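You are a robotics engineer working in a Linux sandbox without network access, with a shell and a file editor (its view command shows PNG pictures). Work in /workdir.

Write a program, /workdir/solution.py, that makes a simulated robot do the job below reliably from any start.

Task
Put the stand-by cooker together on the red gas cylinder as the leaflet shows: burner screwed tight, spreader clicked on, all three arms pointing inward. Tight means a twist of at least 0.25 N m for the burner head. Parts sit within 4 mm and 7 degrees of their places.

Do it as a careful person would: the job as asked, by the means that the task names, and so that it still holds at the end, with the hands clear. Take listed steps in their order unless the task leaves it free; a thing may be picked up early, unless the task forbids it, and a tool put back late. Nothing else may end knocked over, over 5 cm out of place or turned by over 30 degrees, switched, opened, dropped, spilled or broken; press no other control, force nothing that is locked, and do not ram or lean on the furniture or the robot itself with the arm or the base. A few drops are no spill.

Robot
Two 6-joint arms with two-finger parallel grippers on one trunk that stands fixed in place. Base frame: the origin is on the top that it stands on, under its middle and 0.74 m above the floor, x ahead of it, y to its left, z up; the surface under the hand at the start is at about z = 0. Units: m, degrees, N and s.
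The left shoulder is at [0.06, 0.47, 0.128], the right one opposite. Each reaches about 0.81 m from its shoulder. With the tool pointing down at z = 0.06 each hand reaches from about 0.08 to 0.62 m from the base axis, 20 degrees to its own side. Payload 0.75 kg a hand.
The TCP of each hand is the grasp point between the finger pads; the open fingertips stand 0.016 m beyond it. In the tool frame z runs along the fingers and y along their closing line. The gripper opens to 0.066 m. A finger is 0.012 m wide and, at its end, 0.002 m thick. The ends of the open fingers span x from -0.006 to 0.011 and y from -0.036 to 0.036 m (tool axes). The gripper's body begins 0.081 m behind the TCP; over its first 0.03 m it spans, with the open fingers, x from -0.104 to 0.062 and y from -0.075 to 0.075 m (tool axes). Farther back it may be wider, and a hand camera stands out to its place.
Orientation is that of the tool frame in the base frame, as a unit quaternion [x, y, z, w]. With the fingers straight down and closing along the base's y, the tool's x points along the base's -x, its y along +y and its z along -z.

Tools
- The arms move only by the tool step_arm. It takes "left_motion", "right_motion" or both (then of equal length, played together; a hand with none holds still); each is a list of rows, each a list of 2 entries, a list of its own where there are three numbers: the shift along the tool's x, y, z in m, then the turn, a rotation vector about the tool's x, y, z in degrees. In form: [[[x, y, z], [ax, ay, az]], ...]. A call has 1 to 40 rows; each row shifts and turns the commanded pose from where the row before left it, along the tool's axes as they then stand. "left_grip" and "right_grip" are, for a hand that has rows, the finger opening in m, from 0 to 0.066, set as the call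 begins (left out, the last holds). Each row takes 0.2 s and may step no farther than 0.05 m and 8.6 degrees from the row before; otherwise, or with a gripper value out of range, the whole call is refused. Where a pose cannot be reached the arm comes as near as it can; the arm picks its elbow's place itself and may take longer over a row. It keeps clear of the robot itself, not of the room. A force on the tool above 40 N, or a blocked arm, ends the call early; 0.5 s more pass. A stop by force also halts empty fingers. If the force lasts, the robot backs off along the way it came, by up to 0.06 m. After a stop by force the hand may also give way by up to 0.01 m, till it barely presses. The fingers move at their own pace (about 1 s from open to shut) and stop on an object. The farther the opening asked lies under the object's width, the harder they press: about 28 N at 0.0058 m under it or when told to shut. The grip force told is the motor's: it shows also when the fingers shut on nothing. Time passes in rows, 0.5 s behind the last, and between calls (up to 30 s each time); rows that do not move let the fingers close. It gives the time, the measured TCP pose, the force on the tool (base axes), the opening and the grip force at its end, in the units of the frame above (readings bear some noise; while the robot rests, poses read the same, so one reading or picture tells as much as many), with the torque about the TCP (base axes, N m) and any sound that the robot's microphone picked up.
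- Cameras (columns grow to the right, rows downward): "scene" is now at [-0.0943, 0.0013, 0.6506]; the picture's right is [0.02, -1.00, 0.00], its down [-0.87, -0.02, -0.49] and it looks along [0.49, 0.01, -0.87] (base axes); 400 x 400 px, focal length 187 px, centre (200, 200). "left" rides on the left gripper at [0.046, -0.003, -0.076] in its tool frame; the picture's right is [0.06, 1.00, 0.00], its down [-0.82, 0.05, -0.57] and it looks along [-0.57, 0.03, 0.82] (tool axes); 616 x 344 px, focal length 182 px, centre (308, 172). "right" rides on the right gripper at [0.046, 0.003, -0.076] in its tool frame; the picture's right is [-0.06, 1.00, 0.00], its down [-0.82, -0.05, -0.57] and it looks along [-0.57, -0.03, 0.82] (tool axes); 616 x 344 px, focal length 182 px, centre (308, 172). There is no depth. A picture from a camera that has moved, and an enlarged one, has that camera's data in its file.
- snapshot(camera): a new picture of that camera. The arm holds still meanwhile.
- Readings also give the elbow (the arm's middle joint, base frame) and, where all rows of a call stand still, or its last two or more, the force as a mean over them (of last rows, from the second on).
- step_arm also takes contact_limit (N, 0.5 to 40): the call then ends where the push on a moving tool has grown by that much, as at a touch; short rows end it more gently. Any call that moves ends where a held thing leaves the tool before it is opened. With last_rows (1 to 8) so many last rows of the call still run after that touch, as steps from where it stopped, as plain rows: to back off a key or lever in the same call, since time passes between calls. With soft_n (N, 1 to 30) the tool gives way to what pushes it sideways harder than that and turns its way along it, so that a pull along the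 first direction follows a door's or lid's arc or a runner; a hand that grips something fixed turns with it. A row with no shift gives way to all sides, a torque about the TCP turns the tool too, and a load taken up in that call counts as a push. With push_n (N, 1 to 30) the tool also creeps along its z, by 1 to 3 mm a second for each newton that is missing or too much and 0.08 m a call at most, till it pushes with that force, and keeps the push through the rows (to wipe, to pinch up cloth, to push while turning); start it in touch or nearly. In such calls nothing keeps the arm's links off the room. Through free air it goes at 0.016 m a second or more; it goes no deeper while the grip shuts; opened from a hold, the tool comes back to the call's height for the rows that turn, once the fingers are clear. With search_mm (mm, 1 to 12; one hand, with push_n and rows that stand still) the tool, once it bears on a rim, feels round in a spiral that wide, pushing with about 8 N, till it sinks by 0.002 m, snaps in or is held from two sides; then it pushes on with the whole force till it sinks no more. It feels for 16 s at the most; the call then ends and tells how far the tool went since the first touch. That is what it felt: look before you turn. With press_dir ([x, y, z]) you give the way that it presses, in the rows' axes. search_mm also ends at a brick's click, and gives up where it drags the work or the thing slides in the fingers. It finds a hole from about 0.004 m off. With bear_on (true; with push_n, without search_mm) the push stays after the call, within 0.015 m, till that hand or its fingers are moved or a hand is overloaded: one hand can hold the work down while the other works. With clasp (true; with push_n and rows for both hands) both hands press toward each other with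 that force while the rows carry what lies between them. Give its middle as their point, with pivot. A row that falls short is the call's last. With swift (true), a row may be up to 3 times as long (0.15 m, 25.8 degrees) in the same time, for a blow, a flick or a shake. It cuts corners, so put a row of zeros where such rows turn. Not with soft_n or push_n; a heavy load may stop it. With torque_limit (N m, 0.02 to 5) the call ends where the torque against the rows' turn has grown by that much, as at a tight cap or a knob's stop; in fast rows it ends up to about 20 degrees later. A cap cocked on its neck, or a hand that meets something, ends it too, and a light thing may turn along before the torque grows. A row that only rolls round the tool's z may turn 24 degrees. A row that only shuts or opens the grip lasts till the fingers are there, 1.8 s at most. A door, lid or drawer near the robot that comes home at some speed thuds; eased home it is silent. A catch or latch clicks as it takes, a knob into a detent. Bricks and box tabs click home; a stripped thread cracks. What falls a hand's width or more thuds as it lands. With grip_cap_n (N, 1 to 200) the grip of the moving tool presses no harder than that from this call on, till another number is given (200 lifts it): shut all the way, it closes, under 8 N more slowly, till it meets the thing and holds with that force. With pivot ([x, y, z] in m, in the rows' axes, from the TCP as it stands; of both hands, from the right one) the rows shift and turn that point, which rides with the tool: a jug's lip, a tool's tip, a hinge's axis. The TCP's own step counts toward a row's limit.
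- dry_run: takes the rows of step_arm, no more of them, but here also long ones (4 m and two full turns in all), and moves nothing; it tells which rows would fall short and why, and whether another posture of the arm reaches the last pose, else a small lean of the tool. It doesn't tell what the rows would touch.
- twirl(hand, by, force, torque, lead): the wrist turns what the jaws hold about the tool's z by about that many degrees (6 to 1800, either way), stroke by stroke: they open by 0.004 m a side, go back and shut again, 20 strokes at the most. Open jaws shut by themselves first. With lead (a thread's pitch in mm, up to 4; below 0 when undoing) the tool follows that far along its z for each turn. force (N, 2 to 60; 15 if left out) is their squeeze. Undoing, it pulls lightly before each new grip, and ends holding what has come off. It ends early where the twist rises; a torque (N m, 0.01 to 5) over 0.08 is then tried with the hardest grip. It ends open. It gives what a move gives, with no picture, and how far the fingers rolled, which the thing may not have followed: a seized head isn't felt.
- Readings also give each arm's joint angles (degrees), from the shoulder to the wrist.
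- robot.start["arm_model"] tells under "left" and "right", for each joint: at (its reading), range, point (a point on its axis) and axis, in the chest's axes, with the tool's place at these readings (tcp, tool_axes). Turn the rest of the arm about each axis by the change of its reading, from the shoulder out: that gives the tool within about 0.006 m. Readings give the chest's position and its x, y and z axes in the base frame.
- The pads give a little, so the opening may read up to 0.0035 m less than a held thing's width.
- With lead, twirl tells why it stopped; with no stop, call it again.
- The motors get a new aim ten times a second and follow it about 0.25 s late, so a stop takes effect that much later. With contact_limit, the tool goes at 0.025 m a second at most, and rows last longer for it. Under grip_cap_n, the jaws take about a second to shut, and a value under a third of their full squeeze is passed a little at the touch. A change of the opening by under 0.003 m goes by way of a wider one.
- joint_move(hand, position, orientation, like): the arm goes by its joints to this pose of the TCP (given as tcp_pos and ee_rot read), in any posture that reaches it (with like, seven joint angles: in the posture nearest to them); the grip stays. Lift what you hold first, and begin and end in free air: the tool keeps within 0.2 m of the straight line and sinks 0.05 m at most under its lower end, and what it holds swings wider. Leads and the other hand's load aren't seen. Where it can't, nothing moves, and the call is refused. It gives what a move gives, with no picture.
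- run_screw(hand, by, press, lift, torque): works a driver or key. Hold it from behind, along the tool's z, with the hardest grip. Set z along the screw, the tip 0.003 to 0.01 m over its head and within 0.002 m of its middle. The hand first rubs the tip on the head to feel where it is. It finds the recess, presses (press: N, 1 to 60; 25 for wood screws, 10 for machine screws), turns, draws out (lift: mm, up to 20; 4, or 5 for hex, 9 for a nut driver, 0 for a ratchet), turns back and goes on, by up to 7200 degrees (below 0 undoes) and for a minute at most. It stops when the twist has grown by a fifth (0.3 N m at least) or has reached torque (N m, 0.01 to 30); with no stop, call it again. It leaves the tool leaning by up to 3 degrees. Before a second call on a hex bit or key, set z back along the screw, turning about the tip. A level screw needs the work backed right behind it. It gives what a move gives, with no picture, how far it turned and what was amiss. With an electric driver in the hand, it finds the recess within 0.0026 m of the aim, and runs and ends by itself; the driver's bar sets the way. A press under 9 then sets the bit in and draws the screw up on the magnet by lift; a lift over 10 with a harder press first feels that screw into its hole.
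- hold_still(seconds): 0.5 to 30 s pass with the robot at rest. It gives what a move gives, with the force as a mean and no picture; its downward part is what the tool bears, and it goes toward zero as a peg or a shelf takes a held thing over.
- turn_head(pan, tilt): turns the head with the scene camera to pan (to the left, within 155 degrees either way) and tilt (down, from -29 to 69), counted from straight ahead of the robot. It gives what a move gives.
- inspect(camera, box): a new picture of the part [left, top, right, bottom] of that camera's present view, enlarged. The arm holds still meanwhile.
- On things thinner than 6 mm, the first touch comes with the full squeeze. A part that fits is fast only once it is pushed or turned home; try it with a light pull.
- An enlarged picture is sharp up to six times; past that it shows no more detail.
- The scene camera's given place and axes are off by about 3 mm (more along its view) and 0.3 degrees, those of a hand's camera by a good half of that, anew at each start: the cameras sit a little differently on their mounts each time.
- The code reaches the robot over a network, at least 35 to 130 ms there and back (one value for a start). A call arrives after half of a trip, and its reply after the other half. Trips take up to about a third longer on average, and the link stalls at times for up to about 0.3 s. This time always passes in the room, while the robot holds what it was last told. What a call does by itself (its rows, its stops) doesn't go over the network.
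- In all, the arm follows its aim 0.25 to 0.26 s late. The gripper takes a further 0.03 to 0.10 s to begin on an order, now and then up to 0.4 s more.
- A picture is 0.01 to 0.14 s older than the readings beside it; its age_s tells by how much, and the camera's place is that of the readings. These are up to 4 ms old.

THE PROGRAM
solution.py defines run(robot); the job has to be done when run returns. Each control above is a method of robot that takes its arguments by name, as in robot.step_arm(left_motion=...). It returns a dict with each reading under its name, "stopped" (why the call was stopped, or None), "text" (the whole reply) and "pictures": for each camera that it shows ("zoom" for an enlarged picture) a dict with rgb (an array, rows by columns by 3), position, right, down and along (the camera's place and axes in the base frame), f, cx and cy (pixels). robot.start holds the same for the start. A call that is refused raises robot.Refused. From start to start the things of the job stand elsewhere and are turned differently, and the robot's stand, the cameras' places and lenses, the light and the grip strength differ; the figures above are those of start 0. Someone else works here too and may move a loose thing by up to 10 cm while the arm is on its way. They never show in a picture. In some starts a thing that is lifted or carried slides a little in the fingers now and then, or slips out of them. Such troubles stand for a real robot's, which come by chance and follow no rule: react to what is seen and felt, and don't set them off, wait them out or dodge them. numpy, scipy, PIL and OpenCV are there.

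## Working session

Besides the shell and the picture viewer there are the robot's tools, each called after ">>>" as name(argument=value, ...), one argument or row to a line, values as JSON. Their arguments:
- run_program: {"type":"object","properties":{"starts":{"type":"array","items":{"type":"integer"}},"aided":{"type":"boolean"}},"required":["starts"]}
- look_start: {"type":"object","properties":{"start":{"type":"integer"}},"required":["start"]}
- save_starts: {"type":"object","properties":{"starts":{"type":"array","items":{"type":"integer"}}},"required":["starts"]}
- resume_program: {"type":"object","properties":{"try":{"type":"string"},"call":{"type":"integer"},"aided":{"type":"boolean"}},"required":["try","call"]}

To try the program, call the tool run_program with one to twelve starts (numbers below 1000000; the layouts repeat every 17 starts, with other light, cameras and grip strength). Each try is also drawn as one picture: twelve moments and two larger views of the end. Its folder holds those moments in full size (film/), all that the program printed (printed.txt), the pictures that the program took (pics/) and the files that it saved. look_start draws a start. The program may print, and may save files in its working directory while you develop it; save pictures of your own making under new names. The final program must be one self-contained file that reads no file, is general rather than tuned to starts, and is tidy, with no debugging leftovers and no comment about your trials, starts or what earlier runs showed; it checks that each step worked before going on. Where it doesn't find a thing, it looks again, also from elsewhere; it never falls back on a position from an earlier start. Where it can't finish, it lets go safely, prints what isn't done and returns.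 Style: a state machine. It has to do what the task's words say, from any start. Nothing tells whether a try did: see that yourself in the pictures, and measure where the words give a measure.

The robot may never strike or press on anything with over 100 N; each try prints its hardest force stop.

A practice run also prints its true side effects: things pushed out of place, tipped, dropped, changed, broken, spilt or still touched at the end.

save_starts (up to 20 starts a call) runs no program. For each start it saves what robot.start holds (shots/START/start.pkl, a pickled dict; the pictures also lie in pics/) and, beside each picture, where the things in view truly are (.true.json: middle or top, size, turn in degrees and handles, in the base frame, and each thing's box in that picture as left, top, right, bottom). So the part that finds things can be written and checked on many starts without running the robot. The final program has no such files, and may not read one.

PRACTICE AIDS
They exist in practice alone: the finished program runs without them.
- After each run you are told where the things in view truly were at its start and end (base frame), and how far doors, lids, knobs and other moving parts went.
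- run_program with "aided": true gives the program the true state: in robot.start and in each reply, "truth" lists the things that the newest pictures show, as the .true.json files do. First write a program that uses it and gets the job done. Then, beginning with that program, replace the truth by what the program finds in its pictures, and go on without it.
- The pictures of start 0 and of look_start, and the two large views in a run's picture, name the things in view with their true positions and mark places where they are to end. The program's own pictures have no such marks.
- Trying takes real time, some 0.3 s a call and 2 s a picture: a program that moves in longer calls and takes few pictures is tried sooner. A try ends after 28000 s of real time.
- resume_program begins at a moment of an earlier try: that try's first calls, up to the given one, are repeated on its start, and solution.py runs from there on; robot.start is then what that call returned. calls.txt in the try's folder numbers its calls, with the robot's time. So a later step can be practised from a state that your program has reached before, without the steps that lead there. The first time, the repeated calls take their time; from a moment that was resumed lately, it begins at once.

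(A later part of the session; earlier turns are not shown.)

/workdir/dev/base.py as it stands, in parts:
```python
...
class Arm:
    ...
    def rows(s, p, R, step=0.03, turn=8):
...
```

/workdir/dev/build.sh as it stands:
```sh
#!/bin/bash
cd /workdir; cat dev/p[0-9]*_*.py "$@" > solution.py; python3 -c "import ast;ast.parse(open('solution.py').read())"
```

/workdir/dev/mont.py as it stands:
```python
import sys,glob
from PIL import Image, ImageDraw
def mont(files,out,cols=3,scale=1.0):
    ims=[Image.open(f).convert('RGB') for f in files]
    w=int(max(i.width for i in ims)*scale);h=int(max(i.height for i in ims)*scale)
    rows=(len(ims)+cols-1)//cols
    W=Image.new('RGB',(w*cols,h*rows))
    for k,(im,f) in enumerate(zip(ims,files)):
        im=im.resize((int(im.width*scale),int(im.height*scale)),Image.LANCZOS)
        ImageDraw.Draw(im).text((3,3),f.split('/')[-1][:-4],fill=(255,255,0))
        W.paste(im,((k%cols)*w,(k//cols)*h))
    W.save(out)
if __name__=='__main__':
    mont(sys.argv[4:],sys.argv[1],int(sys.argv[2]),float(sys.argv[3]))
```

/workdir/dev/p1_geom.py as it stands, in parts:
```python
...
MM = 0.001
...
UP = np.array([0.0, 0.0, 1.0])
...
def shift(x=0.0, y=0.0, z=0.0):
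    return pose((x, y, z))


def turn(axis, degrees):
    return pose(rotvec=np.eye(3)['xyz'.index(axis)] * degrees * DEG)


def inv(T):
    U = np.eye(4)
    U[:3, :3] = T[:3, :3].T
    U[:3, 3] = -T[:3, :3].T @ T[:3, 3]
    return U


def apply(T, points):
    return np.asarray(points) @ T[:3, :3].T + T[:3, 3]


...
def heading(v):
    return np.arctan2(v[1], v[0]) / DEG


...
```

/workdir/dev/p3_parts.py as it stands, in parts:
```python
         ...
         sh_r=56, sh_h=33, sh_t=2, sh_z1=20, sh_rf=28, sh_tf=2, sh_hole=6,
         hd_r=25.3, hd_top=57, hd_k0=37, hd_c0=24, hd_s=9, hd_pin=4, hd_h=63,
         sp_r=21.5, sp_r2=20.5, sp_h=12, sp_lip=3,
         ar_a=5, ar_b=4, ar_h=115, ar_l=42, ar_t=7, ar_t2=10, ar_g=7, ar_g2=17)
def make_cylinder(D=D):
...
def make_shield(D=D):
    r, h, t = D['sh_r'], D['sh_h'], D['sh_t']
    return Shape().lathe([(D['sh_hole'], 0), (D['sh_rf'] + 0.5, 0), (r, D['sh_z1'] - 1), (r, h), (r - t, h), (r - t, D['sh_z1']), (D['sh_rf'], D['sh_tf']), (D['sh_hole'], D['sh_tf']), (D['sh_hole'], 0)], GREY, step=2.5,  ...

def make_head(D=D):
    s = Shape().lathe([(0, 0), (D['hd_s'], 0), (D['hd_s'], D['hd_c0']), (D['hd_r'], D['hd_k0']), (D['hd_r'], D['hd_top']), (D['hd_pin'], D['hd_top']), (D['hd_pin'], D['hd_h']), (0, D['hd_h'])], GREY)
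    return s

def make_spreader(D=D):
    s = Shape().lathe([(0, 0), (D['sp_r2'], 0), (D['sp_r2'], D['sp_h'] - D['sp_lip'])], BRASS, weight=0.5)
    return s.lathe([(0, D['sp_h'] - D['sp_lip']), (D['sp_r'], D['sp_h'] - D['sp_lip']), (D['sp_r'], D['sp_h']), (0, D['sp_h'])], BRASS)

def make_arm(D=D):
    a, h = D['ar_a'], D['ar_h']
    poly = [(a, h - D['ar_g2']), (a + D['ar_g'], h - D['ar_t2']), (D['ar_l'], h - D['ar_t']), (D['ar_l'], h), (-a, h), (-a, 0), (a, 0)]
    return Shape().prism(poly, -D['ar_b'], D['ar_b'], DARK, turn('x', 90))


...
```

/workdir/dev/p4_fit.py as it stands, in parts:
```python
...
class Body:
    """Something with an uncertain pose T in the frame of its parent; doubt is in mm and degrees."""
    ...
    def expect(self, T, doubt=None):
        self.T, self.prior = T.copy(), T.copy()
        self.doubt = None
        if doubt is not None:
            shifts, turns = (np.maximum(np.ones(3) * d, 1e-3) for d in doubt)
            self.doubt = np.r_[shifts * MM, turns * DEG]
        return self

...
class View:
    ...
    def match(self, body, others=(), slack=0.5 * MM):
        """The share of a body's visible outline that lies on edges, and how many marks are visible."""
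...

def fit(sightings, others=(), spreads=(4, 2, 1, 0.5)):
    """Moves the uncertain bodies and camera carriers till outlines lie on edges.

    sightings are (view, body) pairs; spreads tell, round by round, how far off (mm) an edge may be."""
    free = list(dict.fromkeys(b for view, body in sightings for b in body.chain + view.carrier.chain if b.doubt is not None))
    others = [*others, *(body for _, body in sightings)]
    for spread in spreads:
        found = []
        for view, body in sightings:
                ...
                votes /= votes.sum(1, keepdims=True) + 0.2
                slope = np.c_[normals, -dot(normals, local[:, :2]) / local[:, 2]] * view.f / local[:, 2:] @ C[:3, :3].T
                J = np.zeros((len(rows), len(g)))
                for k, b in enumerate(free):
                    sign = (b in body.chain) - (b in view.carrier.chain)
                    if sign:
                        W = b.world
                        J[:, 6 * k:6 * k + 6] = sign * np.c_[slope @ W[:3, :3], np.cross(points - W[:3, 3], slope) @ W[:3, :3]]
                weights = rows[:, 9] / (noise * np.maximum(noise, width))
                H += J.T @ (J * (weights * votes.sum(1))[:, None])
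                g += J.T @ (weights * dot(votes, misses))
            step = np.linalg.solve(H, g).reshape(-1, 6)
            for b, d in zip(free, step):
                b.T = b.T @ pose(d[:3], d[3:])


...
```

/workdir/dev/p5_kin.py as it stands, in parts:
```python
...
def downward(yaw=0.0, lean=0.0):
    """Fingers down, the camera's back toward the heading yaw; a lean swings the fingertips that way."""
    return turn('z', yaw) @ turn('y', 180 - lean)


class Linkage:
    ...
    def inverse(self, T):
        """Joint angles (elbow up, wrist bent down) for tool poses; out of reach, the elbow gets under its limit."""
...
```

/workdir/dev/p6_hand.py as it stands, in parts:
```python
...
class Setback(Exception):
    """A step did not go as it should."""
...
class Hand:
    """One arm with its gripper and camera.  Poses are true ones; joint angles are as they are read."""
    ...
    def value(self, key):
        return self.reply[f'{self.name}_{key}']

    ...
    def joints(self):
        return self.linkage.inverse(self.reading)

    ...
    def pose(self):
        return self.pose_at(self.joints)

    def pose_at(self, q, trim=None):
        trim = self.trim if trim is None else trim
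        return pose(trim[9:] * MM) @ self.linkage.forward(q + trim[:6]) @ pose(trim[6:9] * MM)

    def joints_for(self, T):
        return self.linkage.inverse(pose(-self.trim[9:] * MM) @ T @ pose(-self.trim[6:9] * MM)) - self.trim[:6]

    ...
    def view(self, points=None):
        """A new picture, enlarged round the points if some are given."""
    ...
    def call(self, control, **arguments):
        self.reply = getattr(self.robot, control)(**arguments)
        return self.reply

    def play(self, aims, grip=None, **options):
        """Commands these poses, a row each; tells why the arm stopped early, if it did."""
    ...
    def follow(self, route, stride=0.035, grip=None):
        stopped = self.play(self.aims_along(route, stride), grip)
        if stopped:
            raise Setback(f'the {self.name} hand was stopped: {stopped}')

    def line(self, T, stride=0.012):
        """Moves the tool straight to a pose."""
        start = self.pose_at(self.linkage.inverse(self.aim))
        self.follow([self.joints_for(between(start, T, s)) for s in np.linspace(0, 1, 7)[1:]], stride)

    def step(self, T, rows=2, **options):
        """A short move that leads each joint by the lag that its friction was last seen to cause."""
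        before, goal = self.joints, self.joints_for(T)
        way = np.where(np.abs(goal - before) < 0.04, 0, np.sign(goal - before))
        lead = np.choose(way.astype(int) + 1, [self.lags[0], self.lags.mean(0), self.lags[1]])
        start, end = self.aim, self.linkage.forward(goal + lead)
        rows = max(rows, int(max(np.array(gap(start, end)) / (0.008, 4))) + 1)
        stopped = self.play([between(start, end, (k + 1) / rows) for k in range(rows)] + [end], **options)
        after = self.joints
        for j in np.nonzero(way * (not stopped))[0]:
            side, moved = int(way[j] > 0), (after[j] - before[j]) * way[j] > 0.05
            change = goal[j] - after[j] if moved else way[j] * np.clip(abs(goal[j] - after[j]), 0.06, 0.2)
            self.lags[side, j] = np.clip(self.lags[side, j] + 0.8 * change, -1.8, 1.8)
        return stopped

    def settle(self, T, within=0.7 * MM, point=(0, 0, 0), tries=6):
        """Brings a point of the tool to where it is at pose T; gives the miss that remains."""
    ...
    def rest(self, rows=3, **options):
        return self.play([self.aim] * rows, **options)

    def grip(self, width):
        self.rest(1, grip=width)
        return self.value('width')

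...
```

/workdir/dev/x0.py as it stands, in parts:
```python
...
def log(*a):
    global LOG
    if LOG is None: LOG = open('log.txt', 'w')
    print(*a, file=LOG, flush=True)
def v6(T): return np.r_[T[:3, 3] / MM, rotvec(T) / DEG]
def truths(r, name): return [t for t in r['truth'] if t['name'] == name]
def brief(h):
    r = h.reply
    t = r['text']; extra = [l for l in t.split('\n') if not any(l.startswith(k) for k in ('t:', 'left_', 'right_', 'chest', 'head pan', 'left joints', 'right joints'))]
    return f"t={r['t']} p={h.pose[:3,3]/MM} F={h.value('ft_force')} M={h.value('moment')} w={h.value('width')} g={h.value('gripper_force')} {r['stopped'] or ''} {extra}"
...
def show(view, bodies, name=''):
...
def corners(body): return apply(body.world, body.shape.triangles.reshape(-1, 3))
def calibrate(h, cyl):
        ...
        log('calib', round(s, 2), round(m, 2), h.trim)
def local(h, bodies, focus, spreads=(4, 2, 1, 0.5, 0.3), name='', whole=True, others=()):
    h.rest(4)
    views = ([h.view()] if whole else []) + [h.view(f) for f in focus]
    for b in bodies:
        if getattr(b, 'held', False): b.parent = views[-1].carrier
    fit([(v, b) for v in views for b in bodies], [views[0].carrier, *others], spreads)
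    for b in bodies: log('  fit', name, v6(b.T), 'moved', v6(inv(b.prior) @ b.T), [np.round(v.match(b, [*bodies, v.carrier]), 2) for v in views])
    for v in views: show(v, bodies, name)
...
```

View /tmp/m.png

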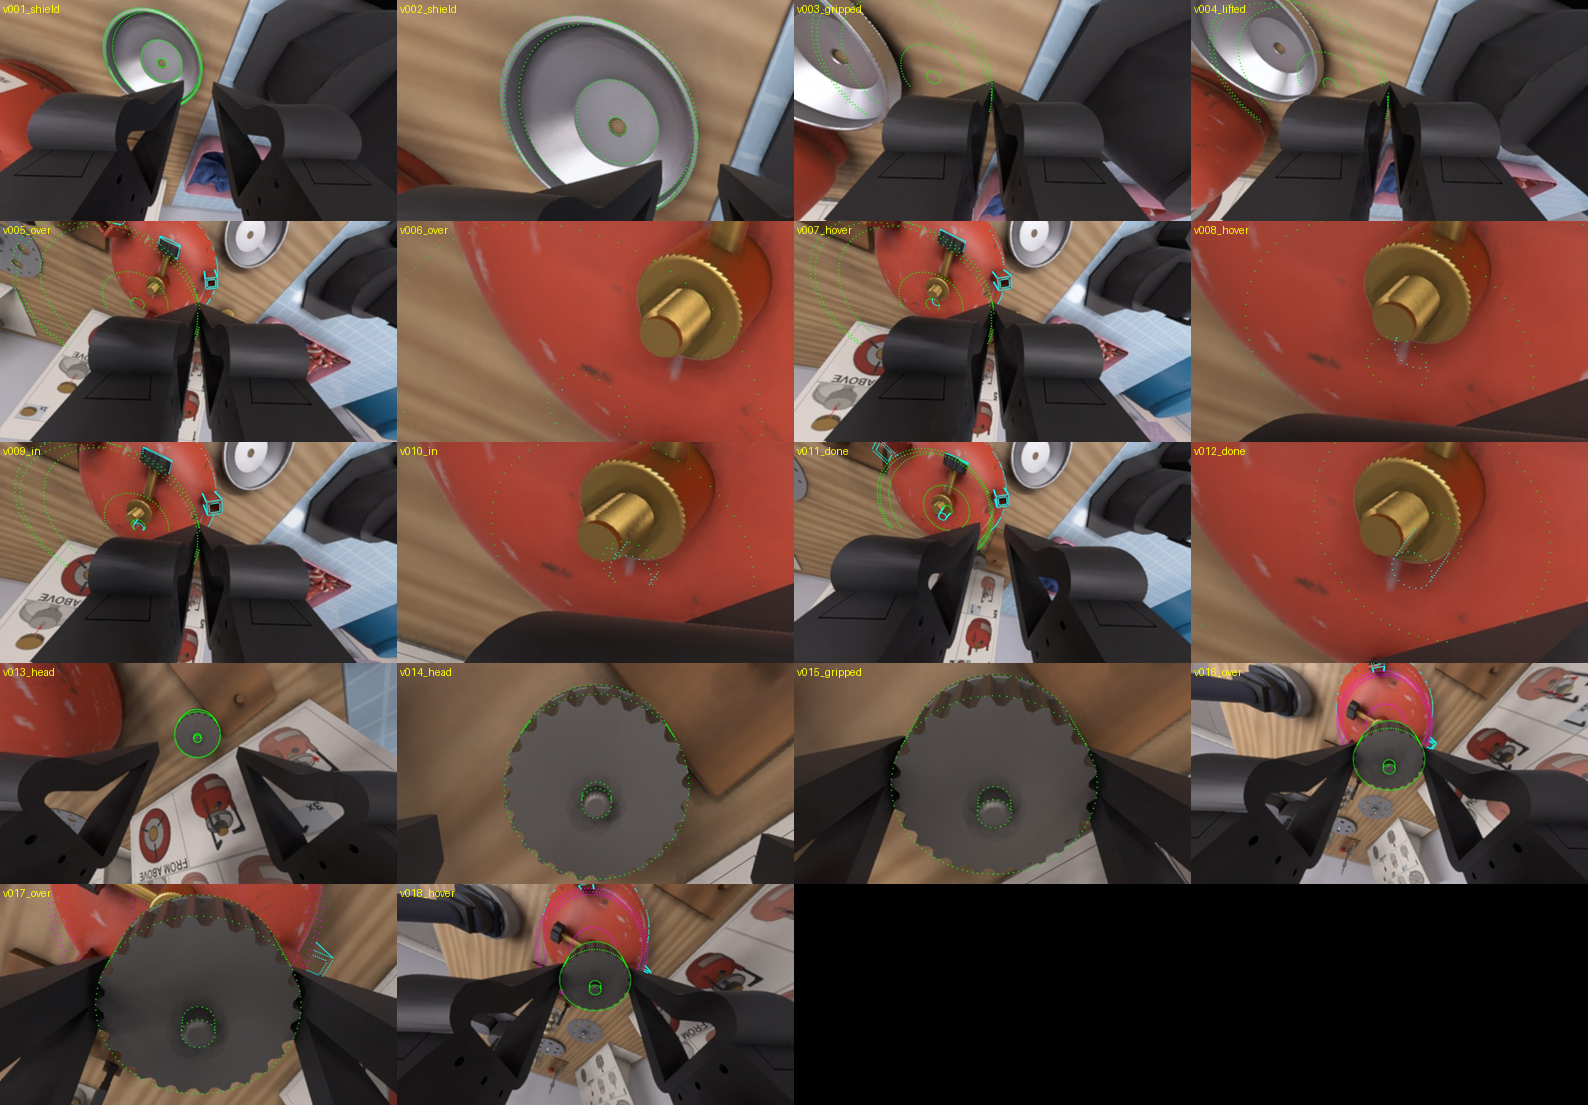

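```bash
cd /workdir; python3 - <<'E'
s=open('dev/p4_fit.py').read()
s=s.replace("def fit(sightings, others=(), spreads=(4, 2, 1, 0.5)):","def fit(sightings, others=(), spreads=(4, 2, 1, 0.5), trust=1.0):")
s=s.replace("weights = rows[:, 9] / (noise * np.maximum(noise, width))","weights = trust * rows[:, 9] / (noise * np.maximum(noise, width))")
open('dev/p4_fit.py','w').write(s)
s=open('dev/p6_hand.py').read()
s=s.replace("< 0.04, 0,","< 0.06, 0,")
open('dev/p6_hand.py','w').write(s)
s=open('dev/p3_parts.py').read()
s=s.replace("hd_r=25.3","hd_r=25.9").replace("sp_r=21.5","sp_r=21.8")
open('dev/p3_parts.py','w').write(s)
s=open('dev/x0.py').read()
a=s.index("def local(")
s=s[:a]+'''DATA = []
def local(h, bodies, focus, spreads=(4, 2, 1, 0.5, 0.3), name='', whole=True, others=(), trust=0.15):
    h.rest(4)
    views = ([h.view()] if whole else []) + [h.view(f) for f in focus]
    for b in bodies:
        if getattr(b, 'held', False): b.parent = views[-1].carrier
    fit([(v, b) for v in views for b in bodies], [views[0].carrier, *others], spreads, trust)
    for b in bodies: log('  fit', name, v6(b.T), 'moved', v6(inv(b.prior) @ b.T), [np.round(v.match(b, [*bodies, v.carrier]), 2).tolist() for v in views])
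    for v in views: show(v, bodies, name)
    DATA.append((h.name, name, h.value('width'), [(dict(rgb=cv2.imencode('.png', v.rgb)[1], f=v.f, cx=v.centre[0], cy=v.centre[1]), v.joints, v.carrier.T, v.mount) for v in views], [(getattr(b, 'kind', ''), getattr(b, 'held', False), b.world) for b in bodies]))
    pickle.dump(DATA, open('data.pkl', 'wb'))
    return [views[-1].match(b, [*bodies, views[-1].carrier])[0] for b in bodies]
def descend(h, T, n, point=(0, 0, 0), **kw):
    A = h.pose; d = apply(A, point)[2] - apply(T, point)[2]
    for k in range(n):
        G = shift(z=d * (1 - (k + 1) / n)) @ T
        st = h.step(G, **kw); log('   step', (apply(h.pose, point) - apply(G, point)) / MM, h.value('ft_force'), (st or '')[:60])
        if st: return st
def truth_now(robot, name, cams=('scene', 'left', 'right')):
    for c in cams:
        t = truths(robot.snapshot(camera=c), name)
        if t: return t
    return truths(robot.start, name)
def pick(h, kind, shape, where, grasp, opening, doubt, lift, back=0.06):
    for attempt in range(3):
        b = Body(shape, where(), doubt); b.kind = kind
        G = b.T @ grasp
        if attempt == 0: h.follow([h.joints_for(pose([*G[:2, 3], 0.25]) @ downward(heading(G[:3, 3] - h.linkage.shoulder), 15))], grip=opening)
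        h.follow([h.joints_for(shift(z=back) @ G)], grip=opening)
        if local(h, [b], [corners(b)], name=kind)[0] < 0.3: continue
        G = b.T @ grasp
        h.line(shift(z=0.025) @ G); b.expect(b.T, doubt)
        if local(h, [b], [corners(b)], name=kind + '_near', whole=False, spreads=(2, 1, .5, .3))[0] < 0.3: continue
        G = b.T @ grasp
        descend(h, G, 3); b.expect(b.T, doubt)
        if local(h, [b], [corners(b)], name=kind + '_at', whole=False, spreads=(2, 1, .5, .3))[0] < 0.3: continue
        h.grip(0); log('shut', brief(h))
        b.expect(inv(h.pose) @ b.T, (2, 1.5)); b.held = True; b.parent = Body(None, h.pose)
        local(h, [b], [corners(b)], name=kind + '_gripped', whole=False, spreads=(2, 1, .5, .3))
        h.line(shift(z=lift) @ h.pose_at(h.linkage.inverse(h.aim)), 0.012); b.parent = Body(None, h.pose); b.expect(b.T, (2, 1.5))
        local(h, [b], [corners(b)], name=kind + '_lifted', whole=False, spreads=(2, 1, .5, .3)); log(brief(h))
        return b
    raise Setback('pick')
'''
open('dev/x0.py','w').write(s)
E
cat > dev/x1.py <<'E'
def run(robot):
    L, R = Hand(robot, 'left'), Hand(robot, 'right')
    R.follow([R.PARK]); L.follow([L.PARK]); robot.turn_head(pan=8, tilt=55)
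    def cylinder():
        t = truth_now(robot, 'small gas cylinder')[0]
        return shift(*t['centre'][:2]) @ turn('z', t['yaw'] + 90)
    def where(name):
        t = truth_now(robot, name)[0]; return shift(*t['centre'][:2], t['foot_top_z'][0])
    cyl = Body(make_cylinder(), cylinder()); cyl.kind = 'cyl'
    calibrate(L, cyl)
    h = L
    azc = heading(cyl.T[:3, 3] - h.linkage.shoulder)
    def azof(name): return heading(where(name)[:3, 3] - h.linkage.shoulder)
    flat = ((5, 5, 2), (0.4, 0.4, 0))
    az = azof('wind shield')
    sh = pick(h, 'shield', make_shield(), lambda: where('wind shield') @ turn('z', az), shift(-0.055, 0, 0.036) @ downward(90), 0.024, flat, 0.05)
    h.line(shift(z=0.16) @ h.pose, 0.03)
    part = sh
    place = lambda z: cyl.T @ shift(z=z) @ turn('z', azc - heading(cyl.T[:3, 0])) @ inv(part.T)
    h.follow([h.joints_for(place(0.235))]); sh.parent = Body(None, h.pose)
    cyl.expect(cylinder(), (2, 0.5))
    local(h, [sh, cyl], [apply(cyl.T, [[0.02, 0.02, 0.16], [-0.02, -0.02, 0.235]])], name='over')
    descend(h, place(0.184), 5, sh.T[:3, 3])
    local(h, [sh, cyl], [apply(cyl.T, [[0.02, 0.02, 0.17], [-0.02, -0.02, 0.19]])], name='hover', spreads=(1, .5, .3))
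    log('settle', h.settle(place(0.182), 0.5 * MM, sh.T[:3, 3]) / MM)
    descend(h, place(0.172), 4, sh.T[:3, 3]); sh.expect(sh.T, (2, 2))
    local(h, [sh, cyl], [apply(cyl.T, [[0.02, 0.02, 0.17], [-0.02, -0.02, 0.19]])], name='in', spreads=(2, 1, .5, .3))
    descend(h, place(0.159), 4, sh.T[:3, 3])
    h.grip(0.02); log(brief(h))
    h.line(shift(z=0.05) @ h.pose)
    sh = Body(sh.shape, shift(z=0.158), (1, 0.5), cyl); sh.kind = 'shield'
    local(h, [sh, cyl], [apply(cyl.T, [[0.02, 0.02, 0.16], [-0.02, -0.02, 0.19]])], name='done')
    log(truth_now(robot, 'wind shield')); sh.expect(sh.T)
    az = azof('burner head')
    part = hd = pick(h, 'head', make_head(), lambda: where('burner head') @ turn('z', az), shift(0, 0, 0.053) @ downward(0), 0.066, flat, 0.05)
    h.line(shift(z=0.16) @ h.pose, 0.03)
    h.follow([h.joints_for(place(0.23))]); hd.parent = Body(None, h.pose)
    cyl.expect(cylinder(), (2, 0.5))
    local(h, [hd, cyl, sh], [apply(cyl.T, [[0.02, 0.02, 0.16], [-0.02, -0.02, 0.19]])], name='over')
    descend(h, place(0.183), 6, hd.T[:3, 3])
    local(h, [hd, cyl, sh], [], name='hover', spreads=(1, .5, .3))
    log('settle', h.settle(place(0.181), 0.5 * MM, hd.T[:3, 3]) / MM)
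    foot = lambda: apply(inv(cyl.T) @ h.pose, part.T[:3, 3]) / MM
    h.rest(10, push_n=8, search_mm=4); log('search', brief(h), 'foot', foot())
    log(truth_now(robot, 'burner head'))
    local(h, [hd, cyl, sh], [corners(hd)], name='pushed', spreads=(1, .5, .3))
    if foot()[2] < 176:
        h.grip(0.066); log(brief(h)); h.rest(5)
        log(truth_now(robot, 'burner head'))
    for k in range(3):
        h.call('twirl', hand='left', by=720, force=15, torque=0.35, lead=1.5); log('twirl', brief(h), foot())
        s = robot.snapshot(camera='left'); log(truths(s, 'burner head'), truths(s, 'small gas cylinder'), truths(s, 'wind shield'))
        if 'twist' in h.reply['text']: break
    h.aim = h.reading; h.grip(0.066); h.line(shift(z=0.04) @ h.pose); h.view()
    az = azof('flame spreader')
    part = sp = pick(h, 'spreader', make_spreader(), lambda: where('flame spreader') @ turn('z', az), shift(0, 0, 0.0185) @ downward(0), 0.06, flat, 0.05)
    h.line(shift(z=0.18) @ h.pose, 0.03)
    h.follow([h.joints_for(place(0.26))]); sp.parent = Body(None, h.pose)
    hd = Body(hd.shape, shift(z=0.160), ((0.3, 0.3, 2), 0.2), cyl); hd.kind = 'head'; cyl.expect(cylinder(), (2, 0.5))
    local(h, [sp, cyl, sh, hd], [corners(hd)], name='over')
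    descend(h, place(0.227), 6, sp.T[:3, 3])
    local(h, [sp, cyl, sh, hd], [corners(hd)], name='hover', spreads=(1, .5, .3))
    log('settle', h.settle(place(0.226), 0.5 * MM, sp.T[:3, 3]) / MM)
    h.rest(10, push_n=12, search_mm=4); log('search', brief(h), 'foot', foot())
    log(truth_now(robot, 'flame spreader'))
    h.rest(10, push_n=25); log('push', brief(h), 'foot', foot())
    log(truth_now(robot, 'flame spreader'))
    h.grip(0.06); h.line(shift(z=0.04) @ h.pose); h.view()
    log(truth_now(robot, 'flame spreader'))
E
dev/build.sh dev/x0.py dev/x1.py
```

```text
(no output)
```

>>> run_program(
  starts=[15],
  aided=true,
)

```text
start 15: the program ran to its end; ended at 434 s after 179 calls; force stops 0; side effects: none; picture: runs/010_start15/film.png
truly, at the start (base frame, m): small gas cylinder middle [0.227, 0.068, 0.089], turned -91.0 degrees; wind shield middle [0.102, 0.261, 0.017], turned -86.0 degrees; pot support arm middle [0.122, -0.119, 0.073], turned -89.0 degrees; pot support arm middle [0.177, -0.118, 0.073], turned -89.0 degrees; pot support arm middle [0.232, -0.117, 0.073], turned -89.0 degrees; burner head middle [0.375, 0.171, 0.032], turned 52.0 degrees; flame spreader middle [0.277, 0.246, 0.014], turned 105.0 degrees; burner board middle [0.344, 0.231, 0.011], turned -87.0 degrees; arm holder middle [0.177, -0.122, 0.026], turned -89.0 degrees; stand-by cooker leaflet middle [0.537, 0.095, 0.133], turned -90.0 degrees; fresh quail egg middle [0.2, -0.255, 0.023], turned 139.0 degrees; fresh quail egg middle [0.15, -0.255, 0.023], turned 127.0 degrees; fresh quail egg middle [0.2, -0.305, 0.023], turned -177.0 degrees; upper egg tier middle [0.345, -0.295, 0.01], turned -90.0 degrees; fresh quail egg middle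 [0.15, -0.305, 0.023], turned 49.0 degrees; pulp egg holder middle [0.175, -0.305, 0.007], turned -90.0 degrees
truly, at the end (base frame, m): small gas cylinder middle [0.226, 0.071, 0.089], turned -90.0 degrees; wind shield middle [0.227, 0.071, 0.175], turned -78.0 degrees; pot support arm middle [0.122, -0.119, 0.073], turned -89.0 degrees; pot support arm middle [0.177, -0.118, 0.073], turned -89.0 degrees; pot support arm middle [0.232, -0.117, 0.073], turned -89.0 degrees; burner head middle [0.226, 0.071, 0.195], turned -158.0 degrees; flame spreader middle [0.226, 0.071, 0.225], turned 92.0 degrees; arm holder middle [0.177, -0.122, 0.026], turned -89.0 degrees; burner board middle [0.34, 0.231, 0.011], turned -86.0 degrees; egg rack base middle [0.24, -0.51, 0.016], turned -90.0 degrees; fresh quail egg middle [0.2, -0.355, 0.023], turned -147.0 degrees; fresh quail egg middle [0.15, -0.355, 0.023], turned 5.0 degrees; fresh quail egg middle [0.2, -0.305, 0.023], turned -177.0 degrees; fresh quail egg middle [0.15, -0.305, 0.023], turned 49.0 degrees; stand-by cooker leaflet middle [0.537, 0.095, 0.133], turned -90.0 degrees; pulp egg holder middle [0.175, -0.305, 0.007], turned -90.0 degrees
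```

```bash
cd /workdir; grep -v "^   step" runs/010_start15/log.txt | cut -c1-420 | sed "s/'size': \[[^]]*\], //g"; cd runs/010_start15; python3 ../../dev/mont.py /tmp/m.png 5 0.34 v*.jpg
```

```text
mount [-3.42 -0.11  0.32  0.03 -0.15  0.01]
calib 0.6 0.38 [-1.17 -0.77 -0.03  2.94  0.19 -1.3   0.13  0.17 -0.26  0.96  1.79 -0.  ]
calib 0.53 0.91 [-0.97 -0.62 -0.2   2.74  0.33 -1.07  0.49  0.24 -0.57  1.64  1.49  0.05]
calib 0.56 1.12 [-0.91 -0.59 -0.27  2.7   0.42 -1.07  0.58  0.42 -0.45  1.66  1.44  0.06]
calib 0.59 1.0 [-0.26 -0.62 -0.02  2.48  0.1  -0.38  0.57  0.47 -1.39  4.25  2.88  0.07]
  fit shield [104.92 262.5    0.42  -0.25   0.32 -78.64] moved [-0.89  3.15  0.42 -0.36  0.08  0.  ] [[0.7, 295.6], [0.71, 295.6]]
  fit shield_near [105.22 262.47   0.71  -0.37   0.23 -78.64] moved [ 0.08  0.29  0.29 -0.03 -0.14  0.  ] [[0.76, 260.6]]
  fit shield_at [105.33 262.75   1.08  -0.32   0.18 -78.64] moved [-0.25  0.16  0.37  0.06 -0.01  0.  ] [[0.76, 209.0]]
shut t=44.5 p=[ 95.05 318.16  36.1 ] F=[0.8, 1.4, 7.7] M=[-0.21, 0.05, 0.03] w=0.0023 g=30.4  []
  fit shield_gripped [   2.46  -55.08   37.1  -127.76  126.54   -2.24] moved [-1.18 -1.32 -1.94  1.1   0.83 -0.  ] [[0.64, 195.4]]
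  fit shield_lifted [   4.34  -52.9    37.53  126.77 -125.6     1.43] moved [-2.15 -1.91 -0.43 -1.57  0.84 -0.  ] [[0.74, 191.8]]
t=49.1 p=[ 92.08 323.23  81.97] F=[0.7, -0.3, -4.8] M=[-0.15, -0.09, -0.03] w=0.0024 g=30.4  []
  fit over [   4.12  -53.15   37.2   127.12 -125.95    2.01] moved [-1.91 -1.69 -0.1  -0.95  0.75  0.  ] [[0.59, 191.6], [0.46, 36.6]]
  fit over [226.93  68.19  -0.04   0.03  -0.03  -0.98] moved [-0.07  0.19 -0.04  0.03 -0.03  0.02] [[0.53, 183.1], [0.0, 0.0]]
  fit hover [   4.1   -53.15   36.98  127.27 -126.1     1.92] moved [-1.92 -1.66  0.12 -0.85  0.56  0.  ] [[0.59, 192.2], [0.55, 52.6]]
  fit hover [227.11  68.19   0.27   0.03   0.08  -0.97] moved [0.11 0.2  0.27 0.03 0.08 0.03] [[0.63, 172.5], [0.72, 11.6]]
settle 0.40058368395879496
  fit in [   4.47  -52.73   36.62  126.66 -125.53    2.09] moved [-0.42 -0.37  0.36 -0.51  0.67  0.01] [[0.6, 186.2], [0.56, 42.6]]
  fit in [227.05  68.16   0.84   0.07   0.02  -1.05] moved [ 0.05  0.16  0.84  0.07  0.02 -0.05] [[0.62, 187.9], [0.75, 31.0]]
t=78.4 p=[210.23 118.39 194.47] F=[0.4, -3.3, 3.0] M=[0.13, 0.19, 0.0] w=0.0203 g=0.1  []
  fit done [  0.76  -0.02 158.47   0.15  -0.08  -0.  ] moved [ 0.76 -0.02  0.47  0.15 -0.08 -0.  ] [[0.63, 261.2], [0.51, 69.0]]
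  fit done [227.04  68.43   0.91   0.12  -0.05  -1.02] moved [ 0.03  0.43  0.91  0.12 -0.05 -0.02] [[0.57, 214.9], [0.78, 42.0]]
[{'name': 'wind shield', 'centre': [0.227, 0.068, 0.175], 'yaw': -78.0, 'tilt': 0, 'foot_top_z': [0.158, 0.191]}]
  fit head [376.52 170.25   1.72  -0.01  -0.11 -43.52] moved [ 1.62  0.5   1.72  0.03 -0.1   0.  ] [[0.56, 186.4], [0.54, 186.4]]
  fit head_near [376.83 170.34   3.73  -0.03  -0.12 -43.52] moved [ 0.17  0.28  2.01 -0.01 -0.02  0.  ] [[0.59, 185.2]]
  fit head_at [376.74 170.43   3.9   -0.07  -0.13 -43.52] moved [-0.13  0.01  0.17 -0.03 -0.03  0.  ] [[0.62, 185.0]]
shut t=98.0 p=[377.58 171.2   56.23] F=[1.7, -1.2, 7.3] M=[0.2, 0.2, 0.06] w=0.0512 g=30.8  []
  fit head_gripped [ -0.53  -0.5   52.29  -0.12 179.71   1.24] moved [ 0.56  0.75  0.04 -0.64 -0.07 -0.  ] [[0.56, 185.0]]
  fit head_lifted [ -0.5   -0.51  52.33  -0.13 179.69   1.26] moved [-0.03 -0.02 -0.04 -0.02 -0.02 -0.  ] [[0.61, 185.0]]
t=102.6 p=[373.72 174.8   90.58] F=[2.1, -1.9, -5.5] M=[-0.14, -0.19, 0.0] w=0.0512 g=30.9  []
  fit over [ -0.75  -0.49  52.89  -0.12 179.56   1.25] moved [ 0.22  0.02 -0.6  -0.01 -0.15 -0.  ] [[0.53, 185.0], [0.81, 78.2]]
  fit over [226.77  68.75   0.53   0.11  -0.25  -1.24] moved [-0.24  0.75  0.53  0.12 -0.25 -0.24] [[0.53, 157.6], [0.0, 0.0]]
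  fit over [  0.76  -0.02 158.47   0.15  -0.08  -0.  ] moved [0. 0. 0. 0. 0. 0.] [[0.69, 198.8], [0.27, 13.2]]
  fit hover [  -0.49   -0.3    53.23    0.13 -179.99   -0.98] moved [-0.05  0.21 -0.93  0.17  0.29 -0.  ] [[0.55, 185.0]]
  fit hover [226.8   68.55   0.93   0.06  -0.22  -1.28] moved [-0.21  0.55  0.93  0.06 -0.22 -0.28] [[0.74, 71.5]]
  fit hover [  0.76  -0.02 158.47   0.15  -0.08  -0.  ] moved [0. 0. 0. 0. 0. 0.] [[0.67, 178.0]]
settle 1.4425500218921554
search t=142.6 p=[225.76  72.96 220.82] F=[0.2, -4.9, 8.5] M=[0.32, -0.35, 0.05] w=0.0507 g=29.8  ['the left tool went since the first touch: [-0.0003, 0.0039, -0.0009]'] foot [  0.9    3.02 166.69]
[{'name': 'burner head', 'centre': [0.226, 0.072, 0.199], 'yaw': 30.0, 'tilt': 0, 'foot_top_z': [0.167, 0.23]}]
  fit pushed [  -0.06   -0.31   51.6     0.14 -178.87   -0.92] moved [-0.47  0.17  0.7   0.2   1.41 -0.  ] [[0.55, 185.6], [0.6, 164.6]]
  fit pushed [226.67  70.08   0.86   0.22  -0.17  -1.2 ] moved [-0.37  2.08  0.86  0.22 -0.17 -0.2 ] [[0.51, 37.0], [0.0, 0.0]]
  fit pushed [  0.76  -0.02 158.47   0.15  -0.08  -0.  ] moved [0. 0. 0. 0. 0. 0.] [[0.53, 186.2], [0.77, 65.4]]
t=146.2 p=[225.27  73.16 220.83] F=[-1.2, 4.3, -3.1] M=[-0.12, -0.17, 0.01] w=0.0662 g=0.0  []
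[{'name': 'burner head', 'centre': [0.226, 0.072, 0.199], 'yaw': 30.0, 'tilt': 0, 'foot_top_z': [0.167, 0.23]}]
twirl t=234.2 p=[226.62  70.62 212.89] F=[0.1, -0.2, -3.0] M=[-0.19, -0.03, -0.02] w=0.0659 g=0.1  ['fingers rolled: 463.0', 'strokes: 9'] [  1.23   2.97 160.46]
[{'name': 'burner head', 'centre': [0.226, 0.072, 0.197], 'yaw': -67.0, 'tilt': 0, 'foot_top_z': [0.165, 0.228]}] [{'name': 'small gas cylinder', 'centre': [0.226, 0.072, 0.089], 'yaw': -90.0, 'tilt': 0, 'foot_top_z': [0.0, 0.178]}] [{'name': 'wind shield', 'centre': [0.227, 0.071, 0.175], 'yaw': -77.0, 'tilt': 0, 'foot_top_z
twirl t=295.8 p=[226.96  69.98 200.27] F=[-0.9, 2.0, -1.9] M=[-0.19, 0.06, -0.03] w=0.0659 g=0.0  ['fingers rolled: 213.0', 'strokes: 4'] [  1.61   2.58 147.85]
[{'name': 'burner head', 'centre': [0.226, 0.072, 0.196], 'yaw': 86.0, 'tilt': 0, 'foot_top_z': [0.164, 0.227]}] [{'name': 'small gas cylinder', 'centre': [0.226, 0.072, 0.089], 'yaw': -90.0, 'tilt': 0, 'foot_top_z': [0.0, 0.178]}] [{'name': 'wind shield', 'centre': [0.227, 0.071, 0.175], 'yaw': -77.0, 'tilt': 0, 'foot_top_z'
twirl t=361.5 p=[224.65  68.39 207.51] F=[-0.8, 0.5, -2.6] M=[-0.21, -0.01, -0.03] w=0.0659 g=0.0 the force on the tool changed by as much as was asked; the commanded pose is now the measured one ['stopped: the force on the tool changed by as much as was asked; the commanded pose is now the measured one', 'fingers rolled: 251.0', 'strokes: 4'] [ -0.72   2.07 155.16]
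[{'name': 'burner head', 'centre': [0.226, 0.071, 0.195], 'yaw': -162.0, 'tilt': 0, 'foot_top_z': [0.163, 0.226]}] [{'name': 'small gas cylinder', 'centre': [0.226, 0.071, 0.089], 'yaw': -90.0, 'tilt': 0, 'foot_top_z': [0.0, 0.178]}] [{'name': 'wind shield', 'centre': [0.227, 0.071, 0.175], 'yaw': -78.0, 'tilt': 0, 'foot_top_
  fit spreader [280.23 245.43   9.55  -0.01  -0.07 -45.92] moved [ 2.65  1.93  1.55  0.02 -0.07  0.  ] [[0.92, 119.5], [0.92, 119.5]]
  fit spreader_near [280.19 245.41   9.82  -0.02  -0.11 -45.92] moved [-0.01 -0.04  0.27  0.01 -0.04  0.  ] [[0.94, 118.9]]
  fit spreader_at [280.49 245.56  10.02  -0.03  -0.1  -45.92] moved [ 0.1   0.32  0.2  -0.02  0.01  0.  ] [[0.91, 124.5]]
shut t=383.5 p=[281.67 247.12  27.65] F=[1.6, -1.3, 10.5] M=[0.39, 0.0, 0.02] w=0.0423 g=30.5  []
  fit spreader_gripped [  -0.49   -0.02   17.83    0.47 -179.72   -0.29] moved [ 0.29  1.93 -0.2  -0.15  0.04 -0.  ] [[0.89, 124.0]]
  fit spreader_lifted [  -0.45    0.12   18.03    0.47 -179.58    0.12] moved [-0.04  0.14 -0.2   0.26  0.14 -0.  ] [[0.9, 125.1]]
t=388.1 p=[276.83 251.26  69.01] F=[1.0, -0.2, -6.3] M=[-0.08, -0.12, -0.02] w=0.0423 g=30.4  []
  fit over [  -0.54   -0.04   18.11    0.48 -179.88   -0.86] moved [ 0.05 -0.02 -0.28 -0.36 -0.16 -0.  ] [[0.77, 124.0], [0.86, 79.0]]
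  fit over [226.65  71.58   1.46   0.02  -0.25  -0.71] moved [ 0.65  0.58  1.46  0.02 -0.25 -0.71] [[0.4, 178.7], [0.75, 87.8]]
  fit over [  0.76  -0.02 158.47   0.15  -0.08  -0.  ] moved [0. 0. 0. 0. 0. 0.] [[0.69, 196.6], [0.83, 105.6]]
  fit over [  0.06   0.18 161.01  -0.08   0.01  -0.  ] moved [ 0.06  0.18  1.01 -0.08  0.01 -0.  ] [[0.44, 105.4], [0.62, 105.4]]
  fit hover [ -0.53   0.01  18.17  -0.47 179.97   0.86] moved [ 0.05  0.03 -0.34 -0.36 -0.31 -0.  ] [[0.76, 124.0], [0.82, 99.0]]
  fit hover [226.86  71.37   1.65  -0.13  -0.34  -0.62] moved [ 0.86  0.37  1.65 -0.13 -0.34 -0.62] [[0.54, 96.6], [0.69, 27.1]]
  fit hover [  0.76  -0.02 158.47   0.15  -0.08  -0.  ] moved [0. 0. 0. 0. 0. 0.] [[0.67, 202.4], [0.83, 101.2]]
  fit hover [  0.04   0.25 161.36  -0.11   0.    -0.  ] moved [ 0.04  0.25  1.36 -0.11  0.   -0.  ] [[0.59, 96.8], [0.72, 96.8]]
settle 1.416242179497203
search t=428.6 p=[225.35  72.87 238.94] F=[1.7, 3.4, 6.2] M=[-0.21, 0.11, 0.0] w=0.0423 g=30.6  ['the left tool went since the first touch: [-0.0006, 0.0001, -0.0009]'] foot [  0.59  -0.19 219.17]
[{'name': 'flame spreader', 'centre': [0.226, 0.072, 0.226], 'yaw': 89.0, 'tilt': 1, 'foot_top_z': [0.219, 0.232]}]
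push t=431.2 p=[225.34  72.99 238.93] F=[2.9, 1.4, 28.0] M=[0.43, 0.39, -0.02] w=0.0423 g=30.8  ['heard: snap'] foot [  0.7  -0.5 219.2]
[{'name': 'flame spreader', 'centre': [0.226, 0.072, 0.226], 'yaw': 89.0, 'tilt': 1, 'foot_top_z': [0.219, 0.232]}]
[{'name': 'flame spreader', 'centre': [0.226, 0.071, 0.225], 'yaw': 92.0, 'tilt': 0, 'foot_top_z': [0.219, 0.231]}]
```

View /tmp/m.png

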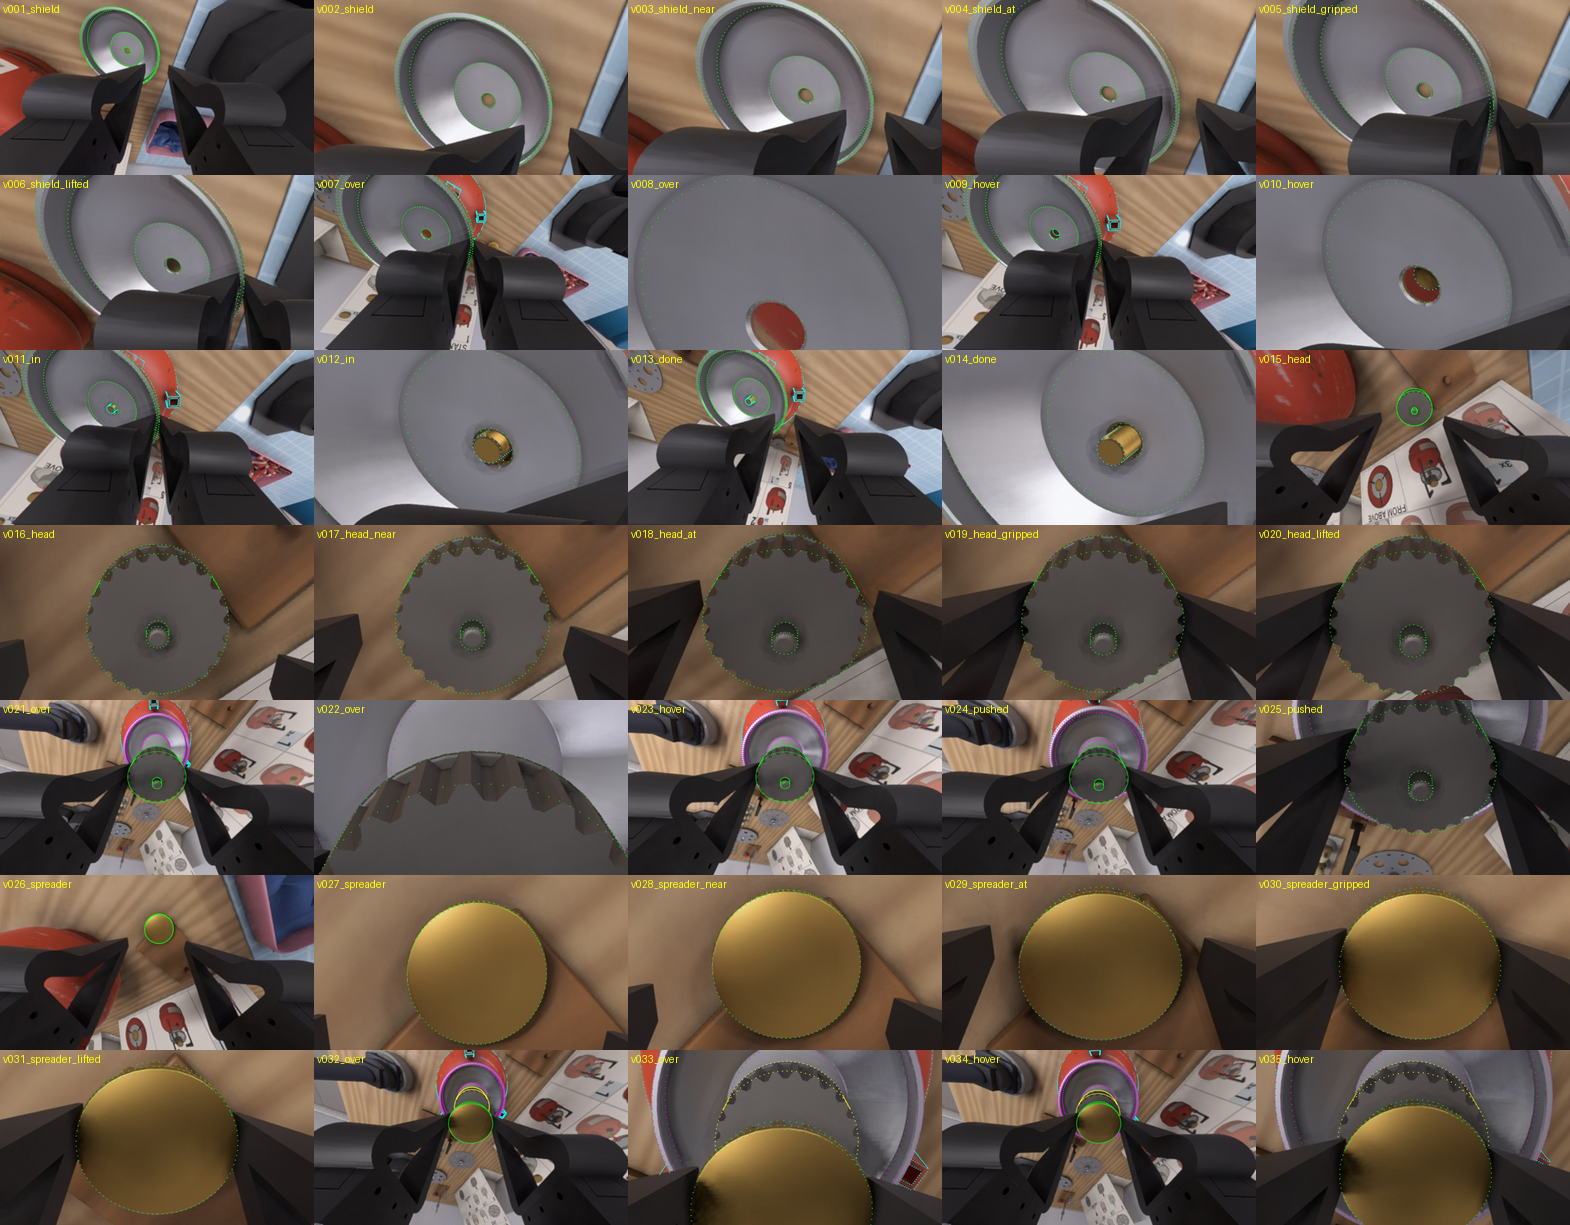

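```bash
cd /workdir; python3 - <<'E'
s=open('dev/x1.py').read()
a=s.index("    h.rest(10, push_n=8, search_mm=4)"); b=s.index("    h.aim = h.reading; h.grip(0.066)")
s=s[:a]+'''    descend(h, place(0.166), 5, hd.T[:3, 3]); log('foot', foot(), truth_now(robot, 'burner head'))
    if foot()[2] > 172: h.rest(10, push_n=8, search_mm=4); log('search', brief(h), 'foot', foot())
    h.grip(0.066)
    level = 0.167
    def roll(to, step=20, **kw):
        q = h.linkage.inverse(h.aim); n = int(np.ceil(abs(to - q[5]) / step))
        return h.play([h.aim @ turn('z', h.linkage.side * (to - q[5]) * (k + 1) / n) for k in range(n)], **kw)
    side = h.linkage.side
    def state():
        s = robot.snapshot(camera='left'); return [(t['centre'], t['yaw']) for n in ('burner head', 'small gas cylinder', 'wind shield') for t in truths(s, n)]
    for k in range(9):
        roll(-150 * side)
        hd = Body(hd.shape, shift(z=level), ((0.5, 0.5, 2), 0.2), cyl); hd.kind = 'head'; cyl.expect(cyl.T, (2, 0.3))
        local(h, [cyl, sh, hd], [], name='twirl', spreads=(2, 1, .5))
        G = pose(apply(hd.world, [0, 0, 0]) * [1, 1, 0] + [0, 0, level + 0.05]) @ downward(heading(-h.pose[:3, 0]))
        log('settle', h.settle(G, 0.8 * MM) / MM)
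        h.grip(0); log('shut', brief(h)); q0 = h.joints[5]
        for to in (-90, -30, 30, 90, 150):
            st = roll(to * side, 15, torque_limit=0.2); log('roll', round((h.joints[5] - q0) * side, 1), brief(h)[:330])
            if st: break
        level -= 0.0015 * (h.joints[5] - q0) * side / 360
        log(state(), level)
        if st:
            for j in range(14):
                h.play([h.aim @ turn('z', 2)] + [h.aim @ turn('z', 2)] * 3); log('tight', round((h.joints[5] - q0) * side, 2), round((h.linkage.inverse(h.aim)[5] - q0) * side, 2), brief(h)[:200], state() if j % 2 else '')
            break
        h.grip(0.066)
'''+s[b:]
a=s.index("    h.rest(10, push_n=12, search_mm=4)")
s=s[:a]+'''    descend(h, place(0.215), 4, sp.T[:3, 3]); log('foot', foot())
    for f in (10, 14, 18, 22):
        h.rest(6, push_n=f); log('push', f, brief(h), 'foot', foot())
    h.grip(0.06); h.line(shift(z=0.04) @ h.pose); h.view()
    log(truth_now(robot, 'flame spreader'))
    h.follow([h.PARK])
    h = R
    cyl.expect(cylinder()); calibrate(R, cyl)
    arms = sorted(truths(robot.start, 'pot support arm'), key=lambda t: t['centre'][0])
    def armpose(t): return shift(*t['centre'][:2], 0.015) @ turn('z', t['yaw'] + 180) @ shift(-0.0185)
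    for t, k, grasp in ((arms[0], 0, shift(z=0.075) @ downward(-90, 40)), (arms[1], 2, shift(z=0.068) @ downward(0, 0))):
        part = pick(h, 'arm', make_arm(), lambda: armpose(t), grasp, 0.028, ((3, 3, 2), (1.5, 1.5, 3)), 0.055, back=0.075)
        socket = lambda z: cyl.T @ turn('z', 120 * k) @ shift(0.075, 0, z) @ turn('z', 180)
        place = lambda z: socket(z) @ inv(part.T)
        h.line(shift(z=0.12) @ h.pose, 0.03)
        h.follow([h.joints_for(shift(0, -0.08) @ place(0.19)), h.joints_for(place(0.18))]); part.parent = Body(None, h.pose); cyl.expect(cylinder(), (2, 0.5))
        focus = lambda: [apply(socket(0.158), [[0.02, 0.02, -0.02], [-0.02, -0.02, 0.04], [0.02, -0.02, 0], [-0.02, 0.02, 0]])]
        local(h, [part, cyl, sh], focus(), name='over')
        descend(h, place(0.162), 4, part.T[:3, 3]); part.expect(part.T, (1, 1))
        local(h, [part, cyl, sh], focus(), name='hover', spreads=(1, .5, .3))
        foot = lambda: v6(inv(socket(0.158)) @ h.pose @ part.T)
        log('settle', h.settle(place(0.161), 0.4 * MM, part.T[:3, 3]) / MM, foot())
        descend(h, place(0.155), 3, part.T[:3, 3]); part.expect(part.T, (2, 2))
        local(h, [part, cyl, sh], focus(), name='touch', spreads=(2, 1, .5, .3)); log(foot())
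        if foot()[2] > -2:
            h.rest(10, push_n=8, search_mm=3, press_dir=(inv(h.aim)[:3, :3] @ -UP).tolist()); log('search', brief(h), 'foot', foot())
        else: descend(h, place(0.128), 7, part.T[:3, 3], contact_limit=12)
        part.expect(part.T, (2, 2)); local(h, [part, cyl, sh], focus(), name='pushed', spreads=(3, 2, 1, .5, .3)); log(foot())
        log(truths(robot.snapshot(camera='right'), 'pot support arm'), cylinder()[:3, 3])
        h.grip(0.028); h.line(h.pose @ shift(z=-0.06)); h.view()
        log(truths(robot.snapshot(camera='right'), 'pot support arm'))
        h.follow([h.joints_for(pose([0.2, -0.15, 0.3]) @ downward(60, 30))])
'''
open('dev/x1.py','w').write(s)
E
dev/build.sh dev/x0.py dev/x1.py
```

```text
(no output)
```

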